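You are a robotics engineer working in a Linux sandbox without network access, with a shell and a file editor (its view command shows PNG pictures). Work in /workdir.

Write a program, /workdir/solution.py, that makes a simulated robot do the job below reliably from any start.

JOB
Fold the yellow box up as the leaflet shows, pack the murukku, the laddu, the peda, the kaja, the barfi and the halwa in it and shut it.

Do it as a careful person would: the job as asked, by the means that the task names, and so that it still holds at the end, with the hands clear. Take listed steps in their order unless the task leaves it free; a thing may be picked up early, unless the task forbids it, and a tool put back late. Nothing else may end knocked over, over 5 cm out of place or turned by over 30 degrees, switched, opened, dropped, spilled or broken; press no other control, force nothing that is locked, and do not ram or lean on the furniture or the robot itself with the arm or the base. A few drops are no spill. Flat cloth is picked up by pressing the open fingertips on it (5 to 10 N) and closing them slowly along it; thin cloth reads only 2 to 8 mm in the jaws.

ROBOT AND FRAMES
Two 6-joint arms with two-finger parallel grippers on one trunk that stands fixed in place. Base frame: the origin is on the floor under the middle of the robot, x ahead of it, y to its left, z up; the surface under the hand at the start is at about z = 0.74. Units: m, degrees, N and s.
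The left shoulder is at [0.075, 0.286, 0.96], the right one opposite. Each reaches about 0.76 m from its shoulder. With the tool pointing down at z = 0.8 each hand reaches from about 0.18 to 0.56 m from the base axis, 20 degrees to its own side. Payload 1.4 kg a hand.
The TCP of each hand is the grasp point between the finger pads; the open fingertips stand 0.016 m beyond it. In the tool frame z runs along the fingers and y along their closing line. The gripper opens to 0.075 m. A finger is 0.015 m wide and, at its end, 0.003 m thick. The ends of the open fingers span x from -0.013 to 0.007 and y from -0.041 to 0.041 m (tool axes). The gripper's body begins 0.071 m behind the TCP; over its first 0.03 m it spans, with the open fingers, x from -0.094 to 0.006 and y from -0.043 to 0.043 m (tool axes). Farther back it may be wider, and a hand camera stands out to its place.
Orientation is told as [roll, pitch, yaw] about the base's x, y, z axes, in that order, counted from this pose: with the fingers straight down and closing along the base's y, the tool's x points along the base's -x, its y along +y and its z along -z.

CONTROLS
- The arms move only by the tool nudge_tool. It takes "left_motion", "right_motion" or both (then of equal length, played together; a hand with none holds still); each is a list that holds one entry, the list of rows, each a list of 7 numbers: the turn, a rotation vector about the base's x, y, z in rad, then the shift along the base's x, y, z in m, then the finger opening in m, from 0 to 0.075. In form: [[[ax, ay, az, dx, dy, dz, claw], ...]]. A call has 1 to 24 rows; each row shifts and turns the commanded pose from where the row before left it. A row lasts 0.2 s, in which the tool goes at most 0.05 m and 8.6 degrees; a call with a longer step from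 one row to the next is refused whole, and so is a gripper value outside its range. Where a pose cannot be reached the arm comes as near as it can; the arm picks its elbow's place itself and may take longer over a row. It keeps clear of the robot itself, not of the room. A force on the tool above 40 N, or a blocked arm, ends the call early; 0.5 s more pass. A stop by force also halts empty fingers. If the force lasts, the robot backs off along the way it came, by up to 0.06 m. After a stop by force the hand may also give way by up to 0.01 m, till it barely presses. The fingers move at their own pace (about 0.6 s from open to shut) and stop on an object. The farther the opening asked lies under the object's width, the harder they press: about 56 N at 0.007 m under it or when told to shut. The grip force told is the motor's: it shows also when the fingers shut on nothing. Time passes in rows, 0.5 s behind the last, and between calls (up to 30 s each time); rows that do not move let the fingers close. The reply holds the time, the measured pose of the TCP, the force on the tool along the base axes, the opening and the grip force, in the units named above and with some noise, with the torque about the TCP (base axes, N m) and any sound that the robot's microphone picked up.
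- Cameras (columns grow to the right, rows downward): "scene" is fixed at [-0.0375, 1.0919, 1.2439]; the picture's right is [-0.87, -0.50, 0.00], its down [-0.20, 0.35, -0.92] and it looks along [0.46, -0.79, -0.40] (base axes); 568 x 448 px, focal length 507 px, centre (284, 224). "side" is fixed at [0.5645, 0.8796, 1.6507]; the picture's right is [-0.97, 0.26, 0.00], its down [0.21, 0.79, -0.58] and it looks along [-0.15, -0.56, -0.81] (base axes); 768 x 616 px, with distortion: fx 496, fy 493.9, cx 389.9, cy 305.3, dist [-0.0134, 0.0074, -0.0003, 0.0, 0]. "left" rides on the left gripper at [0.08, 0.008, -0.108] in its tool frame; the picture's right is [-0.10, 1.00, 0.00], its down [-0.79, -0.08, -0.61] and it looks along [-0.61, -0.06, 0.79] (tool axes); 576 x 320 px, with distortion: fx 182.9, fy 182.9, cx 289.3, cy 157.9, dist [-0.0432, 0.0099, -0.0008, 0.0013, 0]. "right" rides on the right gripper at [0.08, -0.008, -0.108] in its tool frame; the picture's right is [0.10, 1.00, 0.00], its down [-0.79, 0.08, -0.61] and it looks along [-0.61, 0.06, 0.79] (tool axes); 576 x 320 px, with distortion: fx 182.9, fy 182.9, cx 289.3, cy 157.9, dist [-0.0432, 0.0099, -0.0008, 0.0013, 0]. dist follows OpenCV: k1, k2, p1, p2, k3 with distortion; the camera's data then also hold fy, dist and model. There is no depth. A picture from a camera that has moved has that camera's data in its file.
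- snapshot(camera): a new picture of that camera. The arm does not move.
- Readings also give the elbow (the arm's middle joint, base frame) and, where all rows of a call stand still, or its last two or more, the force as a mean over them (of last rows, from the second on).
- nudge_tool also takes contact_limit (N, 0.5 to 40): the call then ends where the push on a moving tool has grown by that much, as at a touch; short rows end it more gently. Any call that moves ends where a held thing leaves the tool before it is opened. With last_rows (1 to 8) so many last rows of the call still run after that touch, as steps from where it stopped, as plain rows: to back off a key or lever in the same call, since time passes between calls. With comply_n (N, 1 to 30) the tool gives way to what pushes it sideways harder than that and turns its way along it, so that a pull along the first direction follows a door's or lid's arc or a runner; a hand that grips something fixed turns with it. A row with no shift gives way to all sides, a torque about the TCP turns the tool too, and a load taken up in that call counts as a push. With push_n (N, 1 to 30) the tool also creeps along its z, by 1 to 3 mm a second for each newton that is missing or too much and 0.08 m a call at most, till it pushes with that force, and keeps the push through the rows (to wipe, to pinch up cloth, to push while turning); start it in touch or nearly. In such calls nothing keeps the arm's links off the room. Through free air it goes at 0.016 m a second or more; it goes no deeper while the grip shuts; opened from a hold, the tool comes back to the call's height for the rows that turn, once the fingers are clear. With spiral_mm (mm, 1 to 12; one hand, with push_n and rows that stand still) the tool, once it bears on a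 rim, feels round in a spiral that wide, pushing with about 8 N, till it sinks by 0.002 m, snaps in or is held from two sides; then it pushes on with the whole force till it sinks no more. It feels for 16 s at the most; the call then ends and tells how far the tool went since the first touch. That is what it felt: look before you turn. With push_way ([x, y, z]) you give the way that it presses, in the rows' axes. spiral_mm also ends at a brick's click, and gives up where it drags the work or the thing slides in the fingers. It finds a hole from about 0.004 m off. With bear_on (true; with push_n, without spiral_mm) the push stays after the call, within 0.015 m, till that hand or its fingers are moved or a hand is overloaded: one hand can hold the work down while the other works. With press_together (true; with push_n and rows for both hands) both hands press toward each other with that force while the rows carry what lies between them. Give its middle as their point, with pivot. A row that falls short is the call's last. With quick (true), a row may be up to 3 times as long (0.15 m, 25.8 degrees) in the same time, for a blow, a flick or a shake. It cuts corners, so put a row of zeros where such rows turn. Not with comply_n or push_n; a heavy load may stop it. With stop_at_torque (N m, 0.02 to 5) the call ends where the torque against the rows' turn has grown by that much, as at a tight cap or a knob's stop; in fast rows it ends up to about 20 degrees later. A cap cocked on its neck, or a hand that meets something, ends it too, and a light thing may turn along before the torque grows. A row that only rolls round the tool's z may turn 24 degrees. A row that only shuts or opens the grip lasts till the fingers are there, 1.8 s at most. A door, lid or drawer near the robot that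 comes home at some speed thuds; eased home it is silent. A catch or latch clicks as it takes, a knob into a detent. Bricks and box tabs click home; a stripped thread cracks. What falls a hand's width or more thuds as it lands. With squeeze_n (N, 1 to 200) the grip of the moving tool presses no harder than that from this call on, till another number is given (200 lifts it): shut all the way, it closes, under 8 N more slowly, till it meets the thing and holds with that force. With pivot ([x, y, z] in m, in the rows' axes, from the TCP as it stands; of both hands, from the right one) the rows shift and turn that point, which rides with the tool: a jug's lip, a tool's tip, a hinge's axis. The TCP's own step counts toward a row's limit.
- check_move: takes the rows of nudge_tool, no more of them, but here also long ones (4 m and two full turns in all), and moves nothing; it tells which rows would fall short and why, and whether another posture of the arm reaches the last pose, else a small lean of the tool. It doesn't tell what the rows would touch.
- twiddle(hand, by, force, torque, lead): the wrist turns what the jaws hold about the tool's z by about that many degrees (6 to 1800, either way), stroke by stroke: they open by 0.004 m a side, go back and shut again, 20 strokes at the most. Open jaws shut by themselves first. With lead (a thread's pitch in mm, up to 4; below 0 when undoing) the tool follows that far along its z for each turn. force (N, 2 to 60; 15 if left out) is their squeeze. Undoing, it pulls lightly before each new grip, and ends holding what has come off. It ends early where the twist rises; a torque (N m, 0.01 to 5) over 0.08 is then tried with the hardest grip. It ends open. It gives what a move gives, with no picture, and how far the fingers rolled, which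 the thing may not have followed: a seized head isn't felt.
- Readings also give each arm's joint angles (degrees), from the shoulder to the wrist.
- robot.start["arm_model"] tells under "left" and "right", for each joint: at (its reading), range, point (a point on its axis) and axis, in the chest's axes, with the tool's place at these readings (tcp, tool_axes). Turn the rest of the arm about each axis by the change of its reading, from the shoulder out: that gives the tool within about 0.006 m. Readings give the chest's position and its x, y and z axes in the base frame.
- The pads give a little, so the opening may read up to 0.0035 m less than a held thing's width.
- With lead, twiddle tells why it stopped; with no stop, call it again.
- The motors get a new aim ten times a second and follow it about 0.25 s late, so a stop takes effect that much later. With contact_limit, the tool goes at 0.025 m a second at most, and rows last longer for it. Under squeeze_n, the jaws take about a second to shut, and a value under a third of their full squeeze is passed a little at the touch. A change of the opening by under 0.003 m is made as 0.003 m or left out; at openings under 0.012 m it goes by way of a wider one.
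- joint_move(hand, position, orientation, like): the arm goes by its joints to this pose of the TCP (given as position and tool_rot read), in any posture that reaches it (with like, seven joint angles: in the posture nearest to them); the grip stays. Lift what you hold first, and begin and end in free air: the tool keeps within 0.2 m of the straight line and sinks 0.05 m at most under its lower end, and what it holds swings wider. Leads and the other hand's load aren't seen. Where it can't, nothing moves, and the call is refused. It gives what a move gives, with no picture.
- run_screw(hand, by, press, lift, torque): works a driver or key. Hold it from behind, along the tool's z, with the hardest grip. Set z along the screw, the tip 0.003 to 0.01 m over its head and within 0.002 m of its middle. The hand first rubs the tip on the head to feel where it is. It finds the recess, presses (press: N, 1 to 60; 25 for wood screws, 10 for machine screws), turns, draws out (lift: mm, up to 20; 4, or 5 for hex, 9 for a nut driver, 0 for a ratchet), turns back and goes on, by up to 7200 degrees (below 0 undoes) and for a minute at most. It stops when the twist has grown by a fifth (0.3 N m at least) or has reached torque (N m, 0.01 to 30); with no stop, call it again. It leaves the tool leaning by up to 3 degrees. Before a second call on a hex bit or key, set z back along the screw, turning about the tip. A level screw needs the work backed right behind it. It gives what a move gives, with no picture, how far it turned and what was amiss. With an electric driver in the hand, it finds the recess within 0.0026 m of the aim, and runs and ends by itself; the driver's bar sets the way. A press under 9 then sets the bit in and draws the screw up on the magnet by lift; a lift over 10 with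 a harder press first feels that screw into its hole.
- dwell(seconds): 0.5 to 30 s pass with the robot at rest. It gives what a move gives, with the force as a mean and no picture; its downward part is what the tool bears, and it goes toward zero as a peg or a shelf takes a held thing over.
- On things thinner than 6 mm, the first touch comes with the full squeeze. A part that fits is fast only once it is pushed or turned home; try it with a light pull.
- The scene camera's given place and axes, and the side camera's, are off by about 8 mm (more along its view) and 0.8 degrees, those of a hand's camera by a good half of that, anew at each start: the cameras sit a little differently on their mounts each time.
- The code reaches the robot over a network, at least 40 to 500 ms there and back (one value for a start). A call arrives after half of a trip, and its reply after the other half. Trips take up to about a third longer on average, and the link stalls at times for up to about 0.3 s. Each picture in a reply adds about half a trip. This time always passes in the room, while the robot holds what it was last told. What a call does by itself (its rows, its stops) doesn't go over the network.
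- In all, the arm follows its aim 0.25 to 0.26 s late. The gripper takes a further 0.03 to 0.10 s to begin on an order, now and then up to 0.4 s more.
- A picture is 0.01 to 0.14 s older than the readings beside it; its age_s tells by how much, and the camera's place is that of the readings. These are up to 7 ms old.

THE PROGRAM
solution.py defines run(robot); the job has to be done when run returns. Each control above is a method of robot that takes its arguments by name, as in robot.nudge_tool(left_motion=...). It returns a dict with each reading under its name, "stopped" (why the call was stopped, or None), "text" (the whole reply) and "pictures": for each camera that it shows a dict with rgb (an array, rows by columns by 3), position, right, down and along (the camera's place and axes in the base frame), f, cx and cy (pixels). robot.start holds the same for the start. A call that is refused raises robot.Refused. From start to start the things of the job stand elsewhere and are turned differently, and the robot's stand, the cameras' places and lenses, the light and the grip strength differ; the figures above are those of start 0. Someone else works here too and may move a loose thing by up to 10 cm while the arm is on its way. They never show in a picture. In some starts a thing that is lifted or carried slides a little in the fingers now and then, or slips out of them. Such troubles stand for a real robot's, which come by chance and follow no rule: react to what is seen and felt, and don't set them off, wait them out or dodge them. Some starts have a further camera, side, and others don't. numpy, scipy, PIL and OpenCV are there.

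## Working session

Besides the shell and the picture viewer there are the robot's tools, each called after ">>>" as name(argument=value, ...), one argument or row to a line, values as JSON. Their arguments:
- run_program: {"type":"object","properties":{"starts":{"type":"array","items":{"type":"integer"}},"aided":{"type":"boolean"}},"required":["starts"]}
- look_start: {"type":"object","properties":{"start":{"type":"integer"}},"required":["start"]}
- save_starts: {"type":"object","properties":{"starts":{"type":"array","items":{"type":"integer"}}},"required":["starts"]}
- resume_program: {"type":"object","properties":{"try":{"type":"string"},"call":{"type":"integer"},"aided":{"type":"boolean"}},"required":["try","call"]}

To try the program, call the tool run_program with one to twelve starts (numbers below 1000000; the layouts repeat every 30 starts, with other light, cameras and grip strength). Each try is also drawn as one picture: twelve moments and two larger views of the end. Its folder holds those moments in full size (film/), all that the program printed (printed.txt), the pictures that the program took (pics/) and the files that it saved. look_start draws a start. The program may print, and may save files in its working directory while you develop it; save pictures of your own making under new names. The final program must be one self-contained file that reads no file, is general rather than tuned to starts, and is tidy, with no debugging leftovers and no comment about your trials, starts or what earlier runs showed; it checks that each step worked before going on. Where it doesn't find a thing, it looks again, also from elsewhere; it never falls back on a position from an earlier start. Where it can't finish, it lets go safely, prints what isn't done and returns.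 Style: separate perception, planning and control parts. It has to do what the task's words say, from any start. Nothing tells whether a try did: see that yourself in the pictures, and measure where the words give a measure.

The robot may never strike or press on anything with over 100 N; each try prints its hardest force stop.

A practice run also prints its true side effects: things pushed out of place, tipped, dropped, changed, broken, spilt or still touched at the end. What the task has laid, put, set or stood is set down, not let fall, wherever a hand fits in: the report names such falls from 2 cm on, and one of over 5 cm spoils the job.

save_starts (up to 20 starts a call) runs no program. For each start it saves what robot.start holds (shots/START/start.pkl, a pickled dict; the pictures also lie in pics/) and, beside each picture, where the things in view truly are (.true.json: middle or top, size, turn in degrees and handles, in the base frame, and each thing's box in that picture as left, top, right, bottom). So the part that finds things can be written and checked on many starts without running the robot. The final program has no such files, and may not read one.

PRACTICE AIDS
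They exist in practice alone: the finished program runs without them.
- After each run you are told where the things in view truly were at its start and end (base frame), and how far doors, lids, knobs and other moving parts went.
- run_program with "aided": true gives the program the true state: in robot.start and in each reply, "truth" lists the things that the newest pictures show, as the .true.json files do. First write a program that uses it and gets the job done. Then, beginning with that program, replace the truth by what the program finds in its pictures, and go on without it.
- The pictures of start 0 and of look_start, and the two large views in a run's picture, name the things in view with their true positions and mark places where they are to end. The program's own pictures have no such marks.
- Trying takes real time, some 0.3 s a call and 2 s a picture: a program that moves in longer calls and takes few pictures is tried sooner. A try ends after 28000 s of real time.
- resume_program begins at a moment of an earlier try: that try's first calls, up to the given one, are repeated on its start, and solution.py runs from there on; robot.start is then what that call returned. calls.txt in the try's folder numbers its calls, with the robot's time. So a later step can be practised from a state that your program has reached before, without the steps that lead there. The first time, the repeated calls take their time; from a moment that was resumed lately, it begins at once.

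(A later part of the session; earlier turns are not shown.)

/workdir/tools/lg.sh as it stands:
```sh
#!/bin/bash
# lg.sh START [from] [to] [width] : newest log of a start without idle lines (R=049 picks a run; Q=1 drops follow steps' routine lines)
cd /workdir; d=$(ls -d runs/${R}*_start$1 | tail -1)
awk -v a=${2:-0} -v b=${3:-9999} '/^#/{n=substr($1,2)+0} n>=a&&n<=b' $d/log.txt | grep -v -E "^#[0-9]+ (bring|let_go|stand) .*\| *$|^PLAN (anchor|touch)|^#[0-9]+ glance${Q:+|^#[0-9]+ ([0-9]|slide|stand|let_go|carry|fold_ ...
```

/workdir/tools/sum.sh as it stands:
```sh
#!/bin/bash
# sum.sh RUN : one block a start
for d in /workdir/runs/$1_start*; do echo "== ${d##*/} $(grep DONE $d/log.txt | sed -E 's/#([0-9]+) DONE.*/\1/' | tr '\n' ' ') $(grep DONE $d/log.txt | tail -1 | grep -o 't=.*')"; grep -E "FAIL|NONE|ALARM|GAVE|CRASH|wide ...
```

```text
truly, parts that move: yellow box front wall turns from 90 (shut) to 0 (open) degrees: -0 at the start, -0 to 90.6 on the way, 89.5 at the end; yellow box right side turns from 90 (shut) to 0 (open) degrees: 0 at the start, 0 to 158.7 on the way, 90.3 at the end; yellow box wall top turns from 90 (shut) to 0 (open) degrees: -0 at the start, -0 to 98.7 on the way, 80.9 at the end; yellow box right front ear turns from 90 (shut) to 0 (open) degrees: -0 at the start, -69.8 to 163.1 on the way, 89.6 at the end; yellow box back wall turns from 90 (shut) to 0 (open) degrees: -0 at the start, -0 to 90.5 on the way, 88.3 at the end; yellow box inner wall turns from 90 (shut) to 0 (open) degrees: -0 at the start, -0 to 108.4 on the way, 98.2 at the end; yellow box left side turns from 90 (shut) to 0 (open) degrees: 0 at the start, 0 to 160.7 on the way, 90.7 at the end; yellow box left front ear turns from 90 (shut) to 0 (open) degrees: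 -0 at the start, -77.7 to 170.4 on the way, 89.6 at the end
```

```bash
cd /workdir; tools/sum.sh 076; wc -l src/*.py
```

```text
== 076_start31 32 117 200 237 277 311 336 401 420 442 456 518 546 565 575  t=1197 real=1396 cpu=137
#521 ALARM 141,36,30 true -3,-1,0
== 076_start33 31 91 155 188 209 261 281 356 375 397 412 479 496 519 528  t=1124 real=1273 cpu=136
== 076_start35 31 106 156 191 212 245 265 340 360 382 396 465 482 503 512  t=1129 real=1292 cpu=144
== 076_start37 30 90 170 217 256 288 327 392 414 436 450 521 538 558 567  t=1390 real=1570 cpu=159
== 076_start38 31 81 133 169 193 228 248 315 334 356 370 446 463 484 493  t=1194 real=1360 cpu=150
#396 FAIL the peda is not in the fingers
== 076_start40 32 95 147 201 222 258 279 347 367 389 404 464 492 518 527  t=1233 real=1374 cpu=131
#176 FAIL row 13 (row 13: the arm would meet the other arm; short by 0.009 m and 0.0 degrees)
#467 ALARM 129,38,10 true -1,0,1
== 076_start41 32 94 176 209 231 264 303 389 408 430 444 504 521 541 550  t=1172 real=1384 cpu=165
== 076_start48 30 104  t=180 real=216 cpu=18
GAVE UP raise the left side it did not work, though tried again and again
== 076_start50 31 80 144 178 200 237 257 412 432 454 498 567 594  t=1252 real=1431 cpu=164
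#297 FAIL the box does not come to lie where the hands have room
#312 FAIL the front wall still lies flat, or an ear has come undone
#332 FAIL stopped in row 16 (right hand): the force on the tool passed its limit at 40 N (the readings are from after the stop); t
GAVE UP tuck the flap in it did not work, though tried again and again
== 076_start51 33 94 148 202 224 255 275 372 391 413 427 518 535 560 578  t=1410 real=1642 cpu=218
#440 ALARM 123,94,9 true -3,0,0
== 076_start54 33  t=53 real=68 cpu=11
#18 STOP bring row 1 (row 1: the arm would meet the robot's body; short by 0.016 m and 3.0 degrees) | 
#55 FAIL stopped in row 23 (right hand): the arm was blocked (hand on something outside)
#71 FAIL stopped in row 23 (right hand): the arm was blocked (hand on something outside)
#87 FAIL stopped in row 23 (right hand): the arm was blocked (hand on something outside)
#150 FAIL stopped in row 23 (right hand): the arm was blocked (hand on something outside)
#166 FAIL stopped in row 23 (right hand): the arm was blocked (hand on something outside)
GAVE UP raise the right side it did not work, though tried again and again
== 076_start56 32 90 140 173 195 227 247 318 340 362 377 443 460 481 490  t=1118 real=1319 cpu=160
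   348 src/a_base.py
   345 src/b_see.py
   237 src/c_plan.py
   422 src/c_steps.py
   498 src/d_control.py
   367 src/e_job.py
  2217 total
```

```bash
cd /workdir; cat src/e_job.py
```

```text
# ======================================================================== the job

# Wishes for the left hand's view (the right one mirrors it): lean ahead, lean to the left, yaw and distance.
CALIBRATION = [(5, -10, -40, 0.3), (0, 0, -85, 0.24), (25, -25, -30, 0.26), (30, 0, 20, 0.3),
               (5, -25, 60, 0.25), (0, 0, 10, 0.34), (0, 15, -20, 0.22), (15, -5, -55, 0.21)]
OUTLOOKS = [(10, -12, -45, 0.28), (0, -5, -20, 0.33), (10, -25, -75, 0.3)]
# The poses that the box should have before it's worked on differ in how far ahead it lies.
NEAREST, NEAR, MIDDLE, FAR = 0.34, 0.365, 0.42, 0.445
LOWERED = {"back wall": 80.0, "lid": 56.0}


def spread(spans):
    """A doubt: all the ways in which some hinges may stand, each within its span of angles."""
    return dict(zip(spans, grid(*(np.arange(*span) for span in spans.values()))))


def about(box, names, span, step):
    return spread({name: (box.angles[name] - span, box.angles[name] + span + 1.0, step) for name in names})


def both(hinge, *span):
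    return [spread({hand + hinge: span}) for hand in HANDS]


def front_doubt():
    """The front wall is latched, or it has sprung back from somewhere on its way."""
    stages = [(0, 0), (15, 0), (30, 2), (45, 4), (50, 15), (52, 32), (55, 50)]
    rows = [[Box.LATCHED[name] for name in FRONT]] + [(wall, *stage) for wall in range(5, 66, 4) for stage in stages]
    return dict(zip(FRONT, np.transpose(rows)))


def lid_doubts():
    """The lid is down with its flap tucked in, or anywhere with its flap out. Each wing is inside the box or not."""
    totals = np.r_[182.0:166.0:-3.0, 176.0:18.0:-3.0]
    wall, wing = np.interp(totals, (19.0, 55.0, 95.0, 135.0), (5.0, 37.0, 65.0, 89.5)), np.where(totals > 135.0, 89.0, 56.0)
    flap = np.r_[[92.0] * 6, np.interp(totals[6:], (173.0, 176.0), (63.0, 45.0))]
    return ([{"back wall": wall, "lid": totals - wall, "tuck flap": flap, "left wing": wing, "right wing": wing}]
            + [{hand + " wing": (89.0, 56.0, 40.0, 20.0, 0.0)} for hand in HANDS])


class Job:
    """Takes the steps in their order, looks after each and repeats what did not work."""

    def __init__(self, rig):
        self.rig, self.planner = rig, Planner(rig.hands)
        self.box = self.tray = None
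        self.doubts = []                    # how hinges may have changed since the last look
        self.loose, self.packed = {}, {}    # poses of sweets, in the base frame and in the box's
        self.bends = {}                     # how far hinges have been overbent
        self.wary = True

    def steps(self):
        """For each step: its name, what does it, and the least angles that show it done."""
        steps = [("raise the " + name, functools.partial(self.raise_side, name), {name: 88.5}) for name in ("right side", "left side")]
        for name in ("right front ear", "left front ear", "right back ear", "left back ear"):
            steps.append(("fold the " + name, functools.partial(self.fold_ear, name), {name: 81.5}))
        return steps + [
            ("roll the front wall over", self.close_front, {"front wall": 84.0, "inner wall": 85.0}),
            ("raise the back wall", self.lift_lid, {"back wall": 28.0, "lid": 9.0}),
            ("fold the wings", self.crease_wings, {"left wing": 42.0, "right wing": 42.0}),
            ("fold the tuck flap", self.crease_tuck, {"tuck flap": 50.0}),
            ("pack the sweets", self.pack, None),
            ("lower the lid", self.lower_lid, LOWERED),
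            ("tuck the flap in", self.tuck_in, {"lid": 76.0, "tuck flap": 85.0}),
            ("press the lid home", self.press_home, None)]

    def reached(self, goal, slack=0.0):
        return all(self.box.angles[name] > least - slack for name, least in goal.items())

    def achieve(self, act, goal):
        if goal is None:
            return act()
        for failures, slack in enumerate((0.0, 0.0, 1.0, 3.0, 4.0, 5.0, 5.0)):
            if self.reached(goal, slack):
                return
            self.attempt(act, failures)
            self.look()
        if not self.reached(goal, 5.0):
            raise Failure("it did not work, though tried again and again")

    def attempt(self, act, failures):
        """Tells whether the act ran through. The more often it has failed, the more its plans are varied."""
        for hand in self.rig.hands:
            hand.variety = np.interp(failures, (0, 1, 5), (0.0, 0.1, 1.0))
        try:
            act()
            return True
        except Failure as failure:
            print("Trying again:", failure)
            self.rig.retreat()
            return False

    # ---- looking

    def take_views(self, targets, wish):
        for hand in self.rig.hands:
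            hand.grip = 0.0
        self.rig.bring(self.planner.views(self.box, targets, wish), self.planner.blocks(self.box))
        return self.rig.views()

    def survey(self):
        """Find the blank, the tray and the leaflet, and calibrate the arms."""
        views, self.box = self.rig.views(self.rig.robot.start), Box(shift(0.4, 0.1, TABLE_Z))
        for yaw in (10.0, -15.0, 30.0):
            for hand in self.rig.hands:
                hand.grip = 0.0
            self.rig.bring({hand: shift(0.32, 0.08 + 0.16 * hand.side, 0.96) @ leaning(5.0, 0.0, yaw) for hand in self.rig.hands}, [])
            views += self.rig.views()
            self.box = find_blank(views, self.box)[0]
            self.planner.furnish(leaflet=find_leaflet(views, self.box))
            views = []
            for wish in CALIBRATION:
                with contextlib.suppress(Failure):
                    views += self.take_views(apply(self.box.pose, [(0.0, 0.08, 0.0), (0.0, -0.1, 0.0)]), wish)
            (self.box, share), self.tray = find_blank(views, self.box), find_tray(views)
            note('survey', len(views), round(share, 2), np.round(find_leaflet(views, self.box), 2).tolist())  # DEV
            if len(views) >= 10 and share > 0.85 and self.tray is not None:
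                return self.planner.furnish(self.tray, find_leaflet(views, self.box))
            views = []
        raise Failure("the blank and the tray were not found")

    def look(self):
        """Find the box anew, with the hinges that are in doubt. If it fits poorly, doubt more of them and look from elsewhere."""
        points = self.box.edges(Box.moved_by([name for doubt in self.doubts for name in doubt] or ["floor"]))[0]
        target = (self.box.pose[:3, 3] + points.mean(0)) / 2
        best, top, tray = None, 0.55, None
        for wish in OUTLOOKS:
            with contextlib.suppress(Failure):
                views = self.take_views([target, target], wish)
                found, share = find_box(views, self.box, self.doubts)
                self.judge(views, found)  # DEV
                if share > top:
                    best, top, tray = found, share, find_tray(views)
            if top > 0.75:
                break
            settled = {"left side", "right side"}.union(self.box.held(), *self.doubts)
            self.doubts = self.doubts + [about(self.box, [name], 40, 4) for name, angle in self.box.angles.items() if abs(angle) > 8.0 and name not in settled]
        if best is None:
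            raise Failure("the box was not found")
        self.box, self.doubts, self.tray = best, [], self.tray if tray is None else tray
        self.planner.furnish(self.tray)

    def look_for_sweets(self):
        """Find every sweet that isn't known to be in the box, and check on those that are."""
        found, sure = {}, set()
        box, tray = self.box.pose[:3, 3], self.tray[:3, 3]
        for targets, wish in (([box, tray], (0, 0, 0, 0.27)), ([box, tray + 0.08 * X], (10, 0, -30, 0.33)),
                              ([box, (box + tray) / 2], (0, -10, -60, 0.3)), ([(box + tray) / 2, tray], (10, 0, 20, 0.33))):
            with contextlib.suppress(Failure):
                for view in self.take_views(targets, wish):
                    for name, fit in find_sweets(view, self.box, self.tray, self.sweets()).items():
                        found[name] = min(fit, found.get(name, fit), key=lambda fit: fit[0])
            self.judge_sweets(found)  # DEV
            sure = {name for name, (doubt, _) in found.items() if doubt < 2.3}
            if len(sure | set(self.packed)) == len(SWEETS):
                break
        self.loose = {}
        for name in sure | set(found) - set(self.packed):
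            self.packed.pop(name, None)
            if self.box.holds(found[name][1]):
                self.packed[name] = inverse(self.box.pose) @ found[name][1]
            else:
                self.loose[name] = found[name][1]

    def sweets(self):
        return self.loose | {name: self.box.pose @ pose for name, pose in self.packed.items()}

    def check_box(self, views):
        """Make sure that the box has not been moved, unless it has just been looked for because of that."""
        self.wary = not (self.wary and box_has_moved(views, self.box))
        self.judge_glance(views)  # DEV
        if not self.wary:
            raise Failure("the box is not where it was")

    # ---- getting ready

    def approach(self, goals, grips=(0.0, 0.0)):
        for hand, grip in zip(goals, grips):
            hand.grip = grip
        self.rig.bring({hand: hand.parked() for hand in self.rig.hands} | goals, self.planner.blocks(self.box))
        self.check_box([self.rig.view(hand) for hand in goals])

    def hover(self, plan, height=0.06):
        self.approach({hand: shift(z=height) @ path[0] for hand, path in plan.items()})

    def move_box(self, target):
        plan = self.planner.move(self.box, target)
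        if self.box.braced():
            self.hover(plan, 0.04)
            self.doubts = both(" side", 76, 104, 3)
            carry(self.rig, self.box, target, plan)
        else:
            self.hover(plan)
            slide(self.rig, self.box, target, plan)
        self.box = self.box.at(target)

    def station(self, x, planning, *details, reluctance=1.8):
        """Have the box lie about this far ahead, at a pose for which the step can be planned, and give that plan."""
        def plan_at(pose):
            plan = planning(self.box.at(pose), *details)
            if pose is not self.box.pose:
                self.planner.move(self.box, pose)
            return plan

        for moves in range(1, 5):
            pose, plan = first_plan(self.planner.places(self.box, x, reluctance * moves), plan_at)
            if pose is self.box.pose:
                return plan
            self.move_box(pose)
            self.look()
        raise Failure("the box does not come to lie where the hands have room")

    def overbend(self, name, first, rest):
        """How far to bend a hinge for it to come to this rest, going by where it came to rest the last time."""
        short = rest - self.box.angles[name]
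        self.bends[name] = min(self.bends.get(name, first) + (short < 25.0) * np.clip(short / 0.6, 0.0, 10.0), first + 16.0)
        return self.bends[name]

    # ---- the steps

    def raise_side(self, name):
        plan = self.station(NEAR, self.planner.raise_side, name)
        self.hover(plan, 0.06 + 0.04 * (self.box.angles[name] > 30.0))
        ears = [name.replace("side", end) for end in ("front ear", "back ear")]
        bend = self.overbend(name, 156.0, 92.0)
        box, self.box = self.box, self.box.folded({name: 92.0})
        self.doubts = [spread({name: (0, 110, 3)})] + [spread({ear: (-52, 20, 4)}) for ear in ears]
        raise_side(self.rig, box, name, bend, plan)

    def fold_ear(self, name):
        last = self.overbend(name, 162.0, 85.0)
        plan = self.station(MIDDLE if "front" in name else NEAR, self.planner.fold_ear, name, last)
        self.hover(plan)
        box, self.box = self.box, self.box.folded({name: sprung(last)})
        self.doubts = [spread({Box.PARENT[name]: (66, 112, 3)}), spread({name: (-50, 130, 3)})]
        fold_ear(self.rig, box, name, last, plan)

    def mend_ears(self, end):
        for name in (f"{hand} {end} ear" for hand in HANDS):
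            self.achieve(functools.partial(self.fold_ear, name), {name: 79.0})

    def close_front(self):
        self.mend_ears("front")
        if self.box.angles["front wall"] < 12.0:
            plan = self.station(FAR, self.planner.tip_over)
            self.approach({hand: path[0] @ shift(z=-0.06) for hand, path in plan.items()}, [0.034])
            self.box = self.box.folded({"front wall": 21.0})
            self.doubts = [spread({"front wall": (0, 50, 2)}), *both(" side", 70, 104, 3), *both(" front ear", 45, 112, 3)]
            tip_over(self.rig, plan)
            self.look()
        if not self.reached({"front wall": 12.0, "left front ear": 74.0, "right front ear": 74.0}):
            raise Failure("the front wall still lies flat, or an ear has come undone")
        if not self.reached({"left side": 89.0, "right side": 89.0}):
            self.move_box(self.box.pose)
            self.look()
        plan = self.station(FAR, self.planner.roll_front)
        self.hover(plan)
        self.doubts, self.rig.clicks = [front_doubt(), *both(" back ear", 60, 110, 3)], 0
        try:
            roll_front(self.rig, self.box, plan)
        finally:
            if self.rig.clicks > 1:
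                self.box, self.doubts = self.box.folded(Box.LATCHED), self.doubts[1:]

    def lift_lid(self):
        self.mend_ears("back")
        target, plan = first_plan(self.planner.places(self.box, NEAR, 0.0), functools.partial(self.planner.lift_lid, self.box))
        _, helper = plan
        self.approach({helper: plan[helper][0] @ shift(z=-0.06)}, [0.04])
        box, self.box = self.box.at(target), self.box.at(target).folded({"back wall": 40.0, "lid": 17.0})
        self.doubts = [spread({"back wall": (0, 70, 3), "lid": (0, 60, 5)}), *both(" back ear", 60, 110, 3)]
        lift_lid(self.rig, box, plan, self.planner.blocks(box.at(tilted(target, 17.0))))

    def crease_wings(self):
        plan = self.station(NEAREST, self.planner.crease_wings)
        self.approach({hand: path[0] for hand, path in plan.items()}, [BITE[0], BITE[0]])
        self.box = self.box.folded({"left wing": 56.0, "right wing": 56.0})
        self.doubts = [about(self.box, ("back wall", "lid"), 9, 3)] + both(" wing", 0, 100, 5)
        bite(self.rig, plan)

    def crease_tuck(self):
        plan = self.station(NEAREST, self.planner.crease_tuck, reluctance=3.0)
        self.approach({hand: path[0] for hand, path in plan.items()}, [BITE[0], 0.04])
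        self.box = self.box.folded({"tuck flap": 65.0})
        self.doubts = [about(self.box, ("back wall", "lid"), 9, 3), spread({"tuck flap": (0, 110, 5)})]
        crease_tuck(self.rig, plan)

    def pack(self):
        self.look_for_sweets()
        failures = 0
        for _ in range(4 * len(SWEETS)):
            if self.loose and failures < 7:
                failures = 0 if self.attempt(self.pack_next, failures) else failures + 1
                if failures or not self.loose:
                    self.look()
                    self.look_for_sweets()
        if len(self.packed) < len(SWEETS):
            raise Failure("not in the box: " + ", ".join(name for name in SWEETS if name not in self.packed))

    def pack_next(self):
        rig, name = self.rig, next(name for name in SWEETS if name in self.loose)
        (hand, path), = self.station(NEAREST, self.planner.pack, self.loose, self.packed, reluctance=4.0).items()
        hand.grip = min(SWEETS[name][0] + 0.026, WIDE)
        rig.bring({rig.other(hand): rig.other(hand).parked(), hand: path[0]}, self.planner.blocks(self.box))
        found = find_sweets(rig.view(hand), self.box, self.tray, self.sweets())
        self.judge_sweets({n: found[n] for n in found if n == name})  # DEV
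        take = correction(name, self.loose[name], found.get(name)) @ path[:3]
        pick(rig, hand, take)
        try:
            card = [block.grown(0.018) for block in panel_blocks(self.box)] + [Block(self.box.pose, [-0.1, -0.11, 0.0], [0.1, 0.11, 0.06])]
            rig.bring({hand: path[3]}, self.planner.blocks() + card, GENTLE)
            self.check_box([rig.view(hand)])
        except Failure:
            if hand.holding():
                rig.bring({hand: take[0]}, self.planner.blocks(self.box), GENTLE)
                put(rig, hand, take)
            raise
        if not hand.holding():
            raise Failure(f"the {name} is not in the fingers")
        put(rig, hand, path[3:])
        self.packed[name] = inverse(self.box.pose) @ path[5] @ inverse(path[2]) @ self.loose.pop(name)

    def lower_lid(self):
        plan = self.station(NEAREST, self.planner.lower_lid, reluctance=3.0)
        self.hover(plan, 0.04)
        box, self.box = self.box, self.box.folded({"back wall": 89.0, "lid": 68.0, "left wing": 89.0, "right wing": 89.0})
        self.doubts = lid_doubts()
        lower_lid(self.rig, box, plan)

    def tuck_in(self):
        self.achieve(self.lower_lid, LOWERED)
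        plan = self.station(NEAREST, self.planner.tuck_in, reluctance=4.0)
        (worker, path), (helper, stops) = plan.items()
        self.approach({worker: path[0], helper: shift(z=0.06) @ stops[0]}, [0.036, 0.0])
        self.box = self.box.folded({"lid": 90.0, "tuck flap": 90.0})
        self.doubts = lid_doubts()
        tuck_in(self.rig, self.box, plan)

    def press_lid(self):
        plan = self.station(NEAREST, self.planner.press_lid, reluctance=20.0)
        self.hover(plan)
        press_lid(self.rig, plan)

    def press_home(self):
        for failures in range(4):
            pressed = self.attempt(self.press_lid, failures)
            self.doubts = lid_doubts()
            self.look()
            if pressed and self.reached({"lid": 87.0, "tuck flap": 80.0, "left wing": 80.0, "right wing": 80.0}):
                return
        raise Failure("the lid does not stay shut")


def run(robot):
    job = Job(Rig(robot))
    steps = [("find the things", job.survey, None)] + job.steps()
    for number, (_, act, goal) in enumerate(steps):
        try:
            job.achieve(act, goal)
        except (Failure, robot.Refused) as failure:
            print(f"Not done: {', '.join(task for task, _, _ in steps[number:])} ({failure}).")
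            job.rig.retreat()
            break
    else:
        print("The box is folded, packed and shut.")
    with contextlib.suppress(Failure):
        job.rig.bring({hand: hand.parked() for hand in job.rig.hands}, job.planner.blocks(job.box))
```

```bash
cd /workdir; cat src/d_control.py
```

```text
# ======================================================================== control

FIRM, GENTLE = 45.0, 3.5    # N with which the jaws squeeze card and sweets
LEAD = 0.1                  # how far a push may put the command beyond the fingertips before the arm counts as blocked


class Hand:
    """One arm: turns wanted true poses into rows of nudge_tool, making up for the joints' friction."""

    def __init__(self, name, start):
        chest = shift(*start["chest position"])
        chest[:3, :3] = Rotation.from_matrix(np.array(start["chest axes"], float).T).as_matrix()
        self.name, self.side = name, side_of(name)
        self.arm = Arm(start["arm_model"][name], chest)
        self.way = np.zeros(6)                                     # the way each joint last turned
        self.run = np.zeros(6)                                     # and how far it has come that way
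        self.lags = []                                             # drag terms and lags seen in free air
        self.touches = [0.0]                                       # by how much the fingertips stood lower than thought
        self.variety = 0.0                                         # how much chance counts in its plans; grows with failures
        self.read(start)
        self.arm.eye = inverse(self.arm.chain(self.q)[0]) @ told_pose(start["pictures"][name])
        self.grip = float(np.clip(self.opening, 0.0, WIDE))
        self.restart()

    def restart(self):
        """Take the measured pose as the commanded one, as the robot does after a stop."""
        self.adrift = True
        self.aim = self.command = self.q                           # joint angles last wanted and commanded
        self.push = np.zeros(3)                                    # force last wanted
        self.sent = self.arm.chain(self.q)[0] @ shift(z=-TIP)      # pose last commanded
        self.rows = []

    def read(self, reply):
        tcp = shift(*reply[self.name + "_position"])
        tcp[:3, :3] = Rotation.from_euler("xyz", reply[self.name + "_tool_rot"], degrees=True).as_matrix()
        self.q = self.arm.angles(tcp @ DOWN @ shift(z=TIP))
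        self.opening, self.joints = reply[self.name + "_grip_width"], reply[self.name + "_joint angles"]
        self.force = np.array(reply[self.name + "_force"], float)

    def pose(self):
        """Where the fingertips are, with the links bent by what the motors' lag says they push."""
        lag = self.command - self.q
        band = [self.arm.drag_terms(self.q, np.full(6, way), self.push) @ self.arm.drag for way in (-1.0, 1.0)]
        torques = Arm.STIFFNESS * np.radians(lag - np.clip(lag, *band))
        return self.arm.pose(self.q - Arm.SAG * torques, self.way)

    def learn_drag(self):
        """After a move in free air, refit the friction to how far the joints trail."""
        terms = self.arm.drag_terms(self.q, self.way, self.push)
        self.lags += list(np.c_[terms, self.command - self.q - terms @ Arm.DRAG_MEAN][np.abs(self.run) > 2.0])
        if self.lags:
            terms, lags = np.array(self.lags)[:, :-1] * Arm.DRAG_SPREAD, np.clip(np.array(self.lags)[:, -1], -2.0, 2.0)
            self.arm.drag = Arm.DRAG_MEAN + Arm.DRAG_SPREAD * np.linalg.solve(terms.T @ terms + 0.1 * np.eye(13), terms.T @ lags)

    def learn_height(self, pose):
        """While the fingertips stand on something, at this pose's height, correct the height of the arm but not of its camera."""
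        before = np.median(self.touches)
        self.touches += [np.clip(before + self.tip()[2] - pose[2, 3], -0.006, 0.006)] * 2
        self.arm.errors = self.arm.errors - (np.median(self.touches) - before) * np.isin(np.arange(17), (8, 13))
        note('touch', self.name[0], round(self.touches[-1] * 1000, 1), 'tilt', round(np.degrees(np.arccos(-pose[2, 2]))))  # DEV

    def tip(self):
        return self.pose()[:3, 3]

    def holding(self):
        return self.grip == 0.0 and self.opening > 0.002

    def goal(self):
        return self.arm.pose(self.aim)

    def postures(self):
        return Postures(self.arm, self.aim, self.grip, self.push)

    def add_row(self, q, push):
        """Queue the row that takes the joints to q while the fingertips push with that force."""
        push = push * LEAD / max(LEAD, norm((self.arm.pose(q + self.arm.give(q, push)) - self.arm.pose(q))[:3, 3]))
        self.way = np.clip(self.way + (q - self.aim + 0.2 * self.arm.give(q, push - self.push)) / 0.06, -1.0, 1.0)
        self.run = np.where(self.run * self.way >= np.abs(self.run), self.run, 0.0) + q - self.aim
        self.command = np.clip(q + self.arm.drag_terms(q, self.way, push) @ self.arm.drag + self.arm.give(q, push),
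                               self.arm.limits[:, 0] + 1.2, self.arm.limits[:, 1] - 1.2)
        tcp = self.arm.chain(self.command)[0] @ shift(z=-TIP)
        self.rows.append([*np.radians(turn_between(self.sent, tcp)), *(tcp - self.sent)[:3, 3], self.grip])
        self.aim, self.sent, self.push = q, tcp, push

    def to(self, pose=None, grip=None, force=np.zeros(3), step=0.03, rows=1):
        """Queue a straight move to a pose, during which the push changes evenly to the one given."""
        poses = between(self.goal(), self.goal() if pose is None else pose, step)
        path = np.vstack([self.aim, self.aim if pose is None else self.arm.solve(poses)]).clip(*self.arm.limits.T)
        before, opening, count = self.push, self.grip, max(rows, len(poses))
        for part in np.arange(1, count + 1) / count:
            if grip is not None:
                self.grip = float(grip if pose is None else opening * (1.0 - part) + grip * part)
            q = np.array([np.interp(part, np.linspace(0.0, 1.0, len(path)), angles) for angles in path.T])
            self.add_row(q, before + (force - before) * part)
        return self

    def rise(self, height):
        return self.to(shift(z=height) @ self.goal(), step=0.015)

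    def back_off(self):
        return self.to(self.goal() @ shift(z=-0.06), step=0.015)

    def parked(self):
        return shift(0.29, 0.38 * self.side, 0.95) @ leaning(15.0, 0.0, 20.0 * self.side)

    def swing(self, way):
        """Queue a move by the joints through these postures."""
        for q in way:
            count = max(np.abs(q - self.aim).max() / 7.0, norm((self.arm.pose(q) - self.goal())[:3, 3]) / 0.035)
            for step in np.linspace(self.aim, q, int(np.ceil(count - 0.01)) + 1)[1:]:
                self.add_row(step, np.zeros(3))
        return self


class Rig:
    """The robot: both hands and their cameras."""

    def __init__(self, robot):
        self.robot = robot
        self.hands = [Hand(name, robot.start) for name in HANDS]
        self.clicks = 0

    def other(self, hand):
        return self.hands[hand is self.hands[0]]

    def view(self, hand, reply=None):
        picture = (reply or self.robot.snapshot(camera=hand.name))["pictures"][hand.name]
        return View(picture, hand.arm, hand.way, hand.opening, self.other(hand).postures().true)

    def views(self, reply=None):
        return [self.view(hand, reply) for hand in self.hands]

    def play(self, rest=1, squeeze=FIRM):
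        """Run the queued rows of one or both hands together, followed by some rows at rest."""
        moving = [hand for hand in self.hands if hand.rows]
        count = max(len(hand.rows) for hand in moving) + rest
        table = np.array([hand.rows + [[0.0] * 6 + [hand.grip]] * (count - len(hand.rows)) for hand in moving])
        splits = np.ceil(np.maximum(norm(table[..., :3]) / 0.148, norm(table[..., 3:6]) / 0.049).max(0) + 1e-9)
        table[..., :6] /= splits[:, None]
        table = np.repeat(table, splits.astype(int), axis=1)
        for first in range(0, table.shape[1], 24):
            motions = {hand.name + "_motion": [part[first:first + 24].tolist()] for hand, part in zip(moving, table)}
            reply = self.robot.nudge_tool(**motions, squeeze_n=squeeze)
            self.clicks += str(reply.get("heard")).count("click")
            if reply.get("heard"): note('heard', reply["heard"])  # DEV
            for hand in self.hands:
                hand.rows = []
                hand.read(reply)
            short = "".join(reply[key] for key in reply if "out of reach" in key)
            if reply["stopped"] or short:
                self.recover(dict(zip(moving, table[:, first:])), reply["stopped"], short)
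                gentle = not reply["stopped"] or re.search("left the tool|blocked", reply["stopped"])
                raise (Hitch if gentle else Failure)(reply["stopped"] or short)

    def push_on(self, rest=1, squeeze=FIRM):
        """Play a piece of a stroke. The card is meant to resist and to slide along the jaws, so a hitch doesn't end the stroke."""
        wanted = {hand: (hand.goal(), hand.push) for hand in self.hands}
        try:
            self.play(rest, squeeze)
        except Hitch:
            for hand, (goal, push) in wanted.items():
                hand.to(goal, force=push, rows=3)
            with contextlib.suppress(Hitch):
                self.play(rest, squeeze)

    def recover(self, rows, stopped, short):
        """A stop makes the measured poses the commanded ones; a row that falls short leaves the later ones unplayed."""
        settled, last = self.robot.dwell(seconds=1.0), max(map(int, re.findall(r"row (\d+)", short)), default=24)
        for hand in self.hands:
            sent = hand.sent
            hand.read(settled)
            hand.restart()
            if not stopped:
                for row in rows.get(hand, [])[last:][::-1]:
                    sent = placed(turn_by(-np.degrees(row[:3])) @ sent, sent[:3, 3] - row[3:6])
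                hand.sent = sent

    def anchor(self, hand):
        """Rows are steps from the commanded pose, so after a stop that pose has to be set anew."""
        orientation = Rotation.from_matrix((hand.sent @ DOWN)[:3, :3]).as_euler("xyz", degrees=True)
        with contextlib.suppress(self.robot.Refused):
            reply = self.robot.joint_move(hand=hand.name, position=hand.sent[:3, 3].tolist(), orientation=orientation.tolist(), like=hand.joints)
            note('anchor', hand.name, reply['text'][:100].replace('\n', ' '))  # DEV
            hand.read(reply)
            hand.adrift = bool(reply["stopped"])

    def bring(self, goals, blocks, squeeze=FIRM):
        """Take the hands through free air to their poses."""
        for hand in self.hands:
            if hand.adrift:
                self.anchor(hand)
        for ways in plan_moves(self.hands, goals, blocks):
            for hand, way in ways.items():
                hand.swing(way).to(rows=1 if abs(hand.grip - hand.opening) < 0.005 else max(1, 5 - len(hand.rows)))
            self.play(0, squeeze)
            for hand in ways:
                hand.learn_drag()

    def retreat(self):
        """Stop pushing, let go and draw the hands back from the work, and apart if they are in each other's way."""
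        for hand in self.hands:
            hand.to(hand.pose(), rows=2)
            if hand.opening > 0.001:
                hand.to(grip=np.clip(hand.opening + 0.02, 0.055, WIDE), rows=4)
        with contextlib.suppress(Failure):
            self.play()
        waiting = [hand for hand in self.hands if hand.tip()[2] < TABLE_Z + 0.2]
        for apart, hand in itertools.product((0.0, 0.02, 0.04), self.hands):
            if hand in waiting:
                with contextlib.suppress(Failure):
                    hand.to(shift(0.0, apart * hand.side, apart) @ hand.goal() @ shift(z=apart - 0.06), step=0.015)
                    self.play()
                    waiting.remove(hand)


def follow(rig, hand, stroke, push, most, step):
    """Push a flap along a stroke, feeling out the force that it takes. Gives the index that was reached."""
    points = stroke.poses[:, :3, 3]
    along = np.r_[0.0, np.cumsum(norm(np.diff(points, axis=0)))]
    reached = aim = stalls = 0
    for _ in range(int(3 * along[-1] / step) + 6):
        if along[reached] > along[-1] - 0.003 or stalls > 1:
            break
        aim = np.clip(np.searchsorted(along, along[reached] + step), aim, len(points) - 1)
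        hand.to(stroke.poses[aim], stroke.grips[aim], stroke.forces[aim] + push * stroke.ways[aim], rows=3)
        rig.tag = f'{aim}/{len(points) - 1} t{push:.1f}'  # DEV
        rig.push_on()
        off = norm(points - hand.tip())
        if off.min() > 0.025:
            break
        stalls = stalls + (push >= most) if along[off.argmin()] < along[reached] + 0.002 else 0
        reached = off.argmin()
        push = np.clip(push + 130.0 * (along[aim] - along[reached]), 0.0, most)
    return reached


def bent_to(box, name, hand):
    """The angle of a flap on whose outer face the shut fingers press."""
    corners = apply(inverse(box.frame(name, 0.0)) @ hand.pose(), [(x, y, 0.0) for x in (-0.006, 0.006) for y in (-0.004, 0.004)])
    return (bearing(corners[:, 0], corners[:, 2]) + np.degrees(CARD / 2 / norm(corners[:, ::2]))).max()


def stand(rig, poses):
    """Set shut fingers down on the card or the table."""
    for hand, pose in poses.items():
        hand.to(shift(z=0.012) @ pose, rows=3).to(pose, rows=4).to(force=-7.0 * Z, rows=4)
    rig.play()
    for hand, pose in poses.items():
        hand.learn_height(pose)


def hold_down(rig, helper, pose):
    stand(rig, {helper: pose})
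    helper.to(pose, force=-HOLD * Z, rows=3)
    rig.play(0)


def let_go(rig, helper):
    helper.to(force=-5.0 * Z, rows=2).to(rows=2).rise(0.06)
    rig.play()


def slide(rig, box, target, plan):
    stand(rig, {hand: first for hand, (first, _) in plan.items()})
    for (hand, (first, last)), move in itertools.product(plan.items(), between(box.pose, target, 0.008, 2.0) @ inverse(box.pose)):
        hand.to(move @ first, force=2.6 * unit((last - first)[:3, 3]) - 7.0 * Z)
    for _ in range(4):
        rig.play()
        short = {hand: (last[:3, 3] - hand.tip()) * [1, 1, 0] for hand, (_, last) in plan.items()}
        if max(map(norm, short.values())) < 0.005:
            break
        for hand in plan:
            hand.to(force=hand.push + 150.0 * short[hand], rows=3)
    else:
        rig.play()
    for hand in plan:
        hand.to(force=-7.0 * Z, rows=3).to(rows=2).rise(0.07)
    rig.play()


def carry(rig, box, target, plan):
    """Squeeze the sides upright between both hands and move the box along the table."""
    for hand, (aside, touch, _, _) in plan.items():
        squeeze = 3.5 * unit((touch - aside)[:3, 3])
        hand.to(aside, step=0.015).to(touch, rows=4).to(force=squeeze, rows=3)
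        for move in between(box.pose, target, 0.012, 3.0) @ inverse(box.pose):
            hand.to(move @ touch, force=squeeze)
    rig.play()
    for hand, (_, _, touch, aside) in plan.items():
        hand.to(touch, rows=3).to(aside, rows=3).rise(0.05)
    rig.play()


def crease_side(rig, box, name, hand, stroke, bend):
    """Press a side that leans far over down to this angle."""
    for push in np.arange(7.0, 24.0, 1.2):
        if bent_to(box, name, hand) > bend or hand.force[2] > 21.0:
            break
        hand.to(stroke.poses[-1], force=push * stroke.ways[-1], rows=2)
        rig.tag = f'{bent_to(box, name, hand):.0f} crease {push:.1f}'  # DEV
        rig.push_on()
    note('bent', round(bent_to(box, name, hand)), 'for', round(bend))  # DEV


def raise_side(rig, box, name, bend, plan):
    """Ratchet a side up by its edge, then bend it so far over that it springs back to upright."""
    (worker, path), (helper, (hold,)) = plan.items()
    stand(rig, {worker: path[0], helper: hold})
    level = shift(z=np.clip(worker.tip()[2] - path[0, 2, 3], -0.003, 0.003))
    box, path = box.at(level @ box.pose), level @ path
    out, first = box.frame(name, 0.0)[:3, 0], max(0.0, box.angles[name] - 2.0)
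    for _ in range(6):
        last = 32.0 + 2.6 * first if first < 17.0 else 125.0 if first < 55.0 else 150.0
        flat = first < 4.0
        poses, _, forces, _ = stroke = side_stroke(box, name, path[3 if flat else -1], first, last)
        seat = path[1] if flat else poses[0]
        down = -np.interp(first, (12.0, 20.0), (5.0, 0.0)) * Z
        worker.to(shift(*(0.006 * out)) @ seat, force=down, step=0.008, rows=3).to(seat, force=down, rows=3)
        helper.to(hold, force=-PIN * Z, rows=len(worker.rows)).to(force=forces[0] * [-0.65, -0.65, 0.0] - PIN * Z, rows=6)
        worker.to(force=forces[0] + down, rows=6)
        if flat:
            worker.to(force=forces[0] + down / 2, rows=2).to(path[2], force=worker.push, rows=8)
        rig.play()
        slid = out @ (seat[:3, 3] - worker.tip()) - 0.003
        if slid > 0.022:
            break
        if slid > 0.003 and first < 30.0:
            box, path, poses[:] = box.at(shift(*(-slid * out)) @ box.pose), shift(*(-slid * out)) @ path, shift(*(-slid * out)) @ poses
        if flat:
            worker.to(force=worker.push, rows=2).to(path[3], force=worker.push, rows=8).to(force=worker.push, rows=3)
        reached = follow(rig, worker, stroke, *((5.0 + 1.5 * flat, 9.0, 0.011) if last < 90.0 else (5.0, 7.0, 0.014)))
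        if first + reached > 128.0:
            crease_side(rig, box, name, worker, stroke, bend)
        for k in range(reached, max(0, int(80.0 - first)), -14):
            worker.to(poses[k])
        worker.to(placed(poses[0], [*(poses[0, :2, 3] + 0.016 * out[:2]), max(worker.goal()[2, 3], worker.tip()[2])]), rows=5)
        helper.to(force=-HOLD * Z, rows=4)
        rig.play()
        if not first + 3.0 < sprung(first + reached) < 69.0:
            break
        first = sprung(first + reached)
    worker.rise(0.04)
    let_go(rig, helper)


def fold_ear(rig, box, name, last, plan):
    (worker, path), (helper, (hold,)) = plan.items()
    hold_down(rig, helper, hold)
    worker.to(path[0], step=0.012)
    reached = follow(rig, worker, ear_stroke(box, name, path, ear_angles(box, name, last)), 1.5, 2.5, 0.022)
    for k in np.linspace(reached, max(0, reached - 20), 5).astype(int):
        worker.to(path[k])
    worker.rise(0.065)
    rig.play()
    let_go(rig, helper)


def tip_over(rig, plan):
    (hand, path), = plan.items()
    hand.to(path[0], step=0.012).to(rows=1).to(grip=0.0, rows=5).to(force=-6.0 * Z, rows=2)
    for pose in path[1:]:
        hand.to(pose, force=-6.0 * Z, rows=2)
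    rig.play(squeeze=25.0)
    for pose in path[-2::-1]:
        hand.to(pose, force=-4.0 * Z)
    hand.to(rows=3).to(grip=0.034, rows=3).back_off()
    rig.play(squeeze=25.0)


def roll_front(rig, box, plan):
    """Raise the front wall by its free edge, roll that over the ears and pinch it home."""
    (worker, path), (helper, (hold,)) = plan.items()
    depth = min(0.108 * np.sin(np.radians(box.angles["front wall"])), 0.016)
    poses, _, forces, grips = stroke = front_stroke(box, path[0], front_keys(box), depth)
    aside = shift(*(-0.012 * box.pose[:3, 0])) @ poses[0]
    hold_down(rig, helper, hold)
    worker.to(aside, grips[0], step=0.01).to(rows=1).to(poses[0], force=forces[0] / 2, rows=2).to(force=forces[0], rows=3)
    helper.to(force=forces[0] * [-0.4, -0.4, 0.0] - HOLD * Z, rows=len(worker.rows))
    rig.play()
    if follow(rig, worker, stroke, 2.0, 8.0, 0.015) > len(poses) - 25:
        pinch_home(rig, box, worker)
    else:
        worker.to(rows=2).rise(TABLE_Z + 0.13 - worker.goal()[2, 3])
    helper.to(force=-HOLD * Z, rows=4)
    rig.play()
    let_go(rig, helper)


def pinch_home(rig, box, hand):
    """Squeeze the two walls together and rock them, which lifts the tabs over the floor. Then stroke them down into their slots."""
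    upright = inverse(box.pose) @ hand.goal()

    def at(u, lean):
        return box.pose @ placed(turn(-Y, lean) @ upright, [u, upright[1, 3], 0.011])

    for ahead, firm, light in ((8.0, 50.0, 10.0), (12.0, 60.0, 15.0), (12.0, 60.0, 18.0)):
        hand.to(at(-0.077, 0.0), 0.03, -4.0 * Z, rows=4).to(force=-4.0 * Z, rows=2).to(at(-0.081, 0.0), 0.0, -2.0 * Z, rows=5)
        rig.push_on(3, 16.0)
        for u, lean, squeeze, push in ((-0.081, ahead, 30.0, 0.0), (-0.083, 0.0, firm, 0.0), (-0.083, -6.0, firm, 0.0), (-0.083, -2.0, light, light + 8.0)):
            if rig.clicks < 2:
                hand.to(at(u, lean), force=-push * Z, rows=5)
                rig.push_on(2, squeeze)
        if rig.clicks > 1:
            break
    hand.to(at(-0.083, 0.0), force=hand.push / 3, rows=2).to(grip=0.016, rows=3).to(grip=0.06, rows=4).rise(0.07)


def take_front(rig, hand, pinch):
    hand.to(pinch, step=0.012).to(rows=1).to(grip=0.0, rows=6)
    rig.play()
    if not hand.holding():
        raise Failure("the jaws have missed the front wall")


def lift_lid(rig, box, plan, blocks):
    """Draw the box to its pose, tilt it, put a finger under a wing and swing the lid up with the back wall."""
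    (worker, path), (helper, (pinch, flat, raised)) = plan.items()
    take_front(rig, helper, pinch)
    helper.to(flat, step=0.015).to(raised, rows=5)
    rig.play()
    rig.bring({worker: path[0]}, blocks)
    worker.to(path[1], step=0.012)
    rig.play()
    helper.to(tilted(box.pose, -3.0) @ inverse(box.pose) @ flat, force=-3.0 * Z, rows=6)
    rig.play()
    stroke = lid_stroke(box, path[1], worker.side, np.arange(23.0, 133.5))
    for k in range(follow(rig, worker, stroke, 2.5, 4.0, 0.045), 10, -8):
        worker.to(stroke.poses[k])
    worker.back_off()
    rig.play()
    helper.to(flat, rows=4).to(grip=0.04, rows=3).back_off()
    rig.play()


def bite(rig, plan):
    for part in (range(1, 2), range(2, 4), range(4, 8), range(8, 12)):
        for (hand, path), k in itertools.product(plan.items(), part):
            hand.to(path[k], BITE[k], rows=4)
        rig.play(2, 35.0)


def crease_tuck(rig, plan):
    (worker, path), (helper, (_, pinch)) = plan.items()
    take_front(rig, helper, pinch)
    bite(rig, {worker: path})
    helper.to(grip=0.04, rows=3).back_off()
    rig.play()


def pick(rig, hand, path):
    above, near, take = path
    hand.to(near).to(take, step=0.008).to(rows=1).to(grip=0.0, rows=2)
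    rig.play(squeeze=GENTLE)
    hand.to(above, step=0.015)
    rig.play(squeeze=GENTLE)


def put(rig, hand, path):
    above, near, place = path
    hand.to(near, step=0.018).to(shift(z=-0.001) @ place, step=0.008)
    rig.play(squeeze=GENTLE)
    hand.to(grip=min(hand.opening + 0.012, WIDE), rows=2).to(above, step=0.015)
    rig.play(squeeze=GENTLE)


def lower_lid(rig, box, plan):
    """Squeeze the wings in between two fingertips and swing the lid down until they stick inside the sides."""
    strokes, squeeze = {hand: wing_stroke(box, hand.side, 0.0, 0.0)[0] for hand in plan}, 5.5
    for part in ([0, 1], [2], [3], [3], [4, 5, 6, 7], [8, 9, 10], [11, 12, 13], [14, 15], [16, 17, 18]):
        for (hand, path), k in itertools.product(plan.items(), part):
            hand.to(path[k], force=strokes[hand].forces[k] + squeeze * strokes[hand].ways[k], rows=3)
        rig.tag = f'{part[-1]} s{squeeze:.1f}'  # DEV
        rig.play()
        if part[-1] > 2:
            short = sum(strokes[hand].ways[-1] @ (path[part[-1], :3, 3] - hand.tip()) for hand, path in plan.items())
            squeeze = np.clip(squeeze + 120.0 * short, 3.0, 9.0)
    for hand, path in plan.items():
        hand.to(rows=4).to(shift(*(-0.025 * strokes[hand].ways[-1])) @ path[-1], rows=3).rise(0.05)
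    rig.play()


def tuck_in(rig, box, plan):
    (worker, path), (helper, (behind, stop)) = plan.items()
    helper.to(behind, step=0.015).to(stop, rows=3)
    rig.play()
    for pose, (*_, push, press) in zip(path[1:], TUCK[1:]):
        worker.to(pose, force=push * box.pose[:3, 0] - press * Z, rows=3)
        helper.to(stop, force=-0.8 * push * box.pose[:3, 0], rows=3)
        rig.push_on()
    helper.to(rows=2).to(behind, rows=2).rise(0.06)
    worker.to(grip=worker.grip + 0.006, force=worker.push, rows=3).to(rows=3).rise(0.06)
    rig.play()


def press_lid(rig, plan):
    for hand, (pose,) in plan.items():
        hand.to(pose, step=0.012).to(force=-7.0 * Z, rows=4).to(force=-7.0 * Z, rows=3).to(rows=3).rise(0.06)
    rig.play()
```

```bash
cd /workdir; R=076 tools/lg.sh 40 400 470 260 | grep -v "bring\|glance" | grep -i "sweet\|FAIL\|look\|ALARM" | cut -c1-330
```

```text
#404 LOOK 247/260 336,208,-4 e -2,-1,1 bw=34 l=16 tf=62 lbe=84(-5) rbe=86(-6)
#408 SWEETS mur 1.5 e 1,-2 lad 2.5 e 3,-7 ped 0.4 e 1,2 bar 1.1 e 4,-4,-10 kaj 0.9 e 3,-4,-6 hal 0.7 e 3,-1,1
#411 SWEETS mur 0.8 e 1,-3 lad 2.5 e 3,-7 ped 0.4 e 1,2 bar 0.6 e 1,0,2 kaj 0.9 e 3,-4,-6 hal 0.7 e 3,-1,1
#414 SWEETS mur 0.8 e 1,-3 lad 1.7 e -63,381 ped 0.4 e 1,2 bar 0.6 e 1,0,2 kaj 0.9 e 3,-4,-6 hal 0.7 e 3,-1,1
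#417 SWEETS mur 0.6 e 2,-1
#426 SWEETS ped 0.3 e 1,0
#434 SWEETS kaj 0.9 e 3,-1,-3
#442 SWEETS bar 0.5 e 1,0,-1
#450 SWEETS hal 1.4 e 4,-3,1
#460 LOOK 231/286 336,209,-4 e -1,0,1 rbe=85(-6)
#464 SWEETS bar 0.9 e 0,0,-1 lad 2.8 e 4,-8 kaj 3.9 e 184,5,-90
#464 DONE pack the sweets t=1091 real=1184 cpu=113
#467 ALARM 129,38,10 true -1,0,1
#467 FAIL the box is not where it was
```

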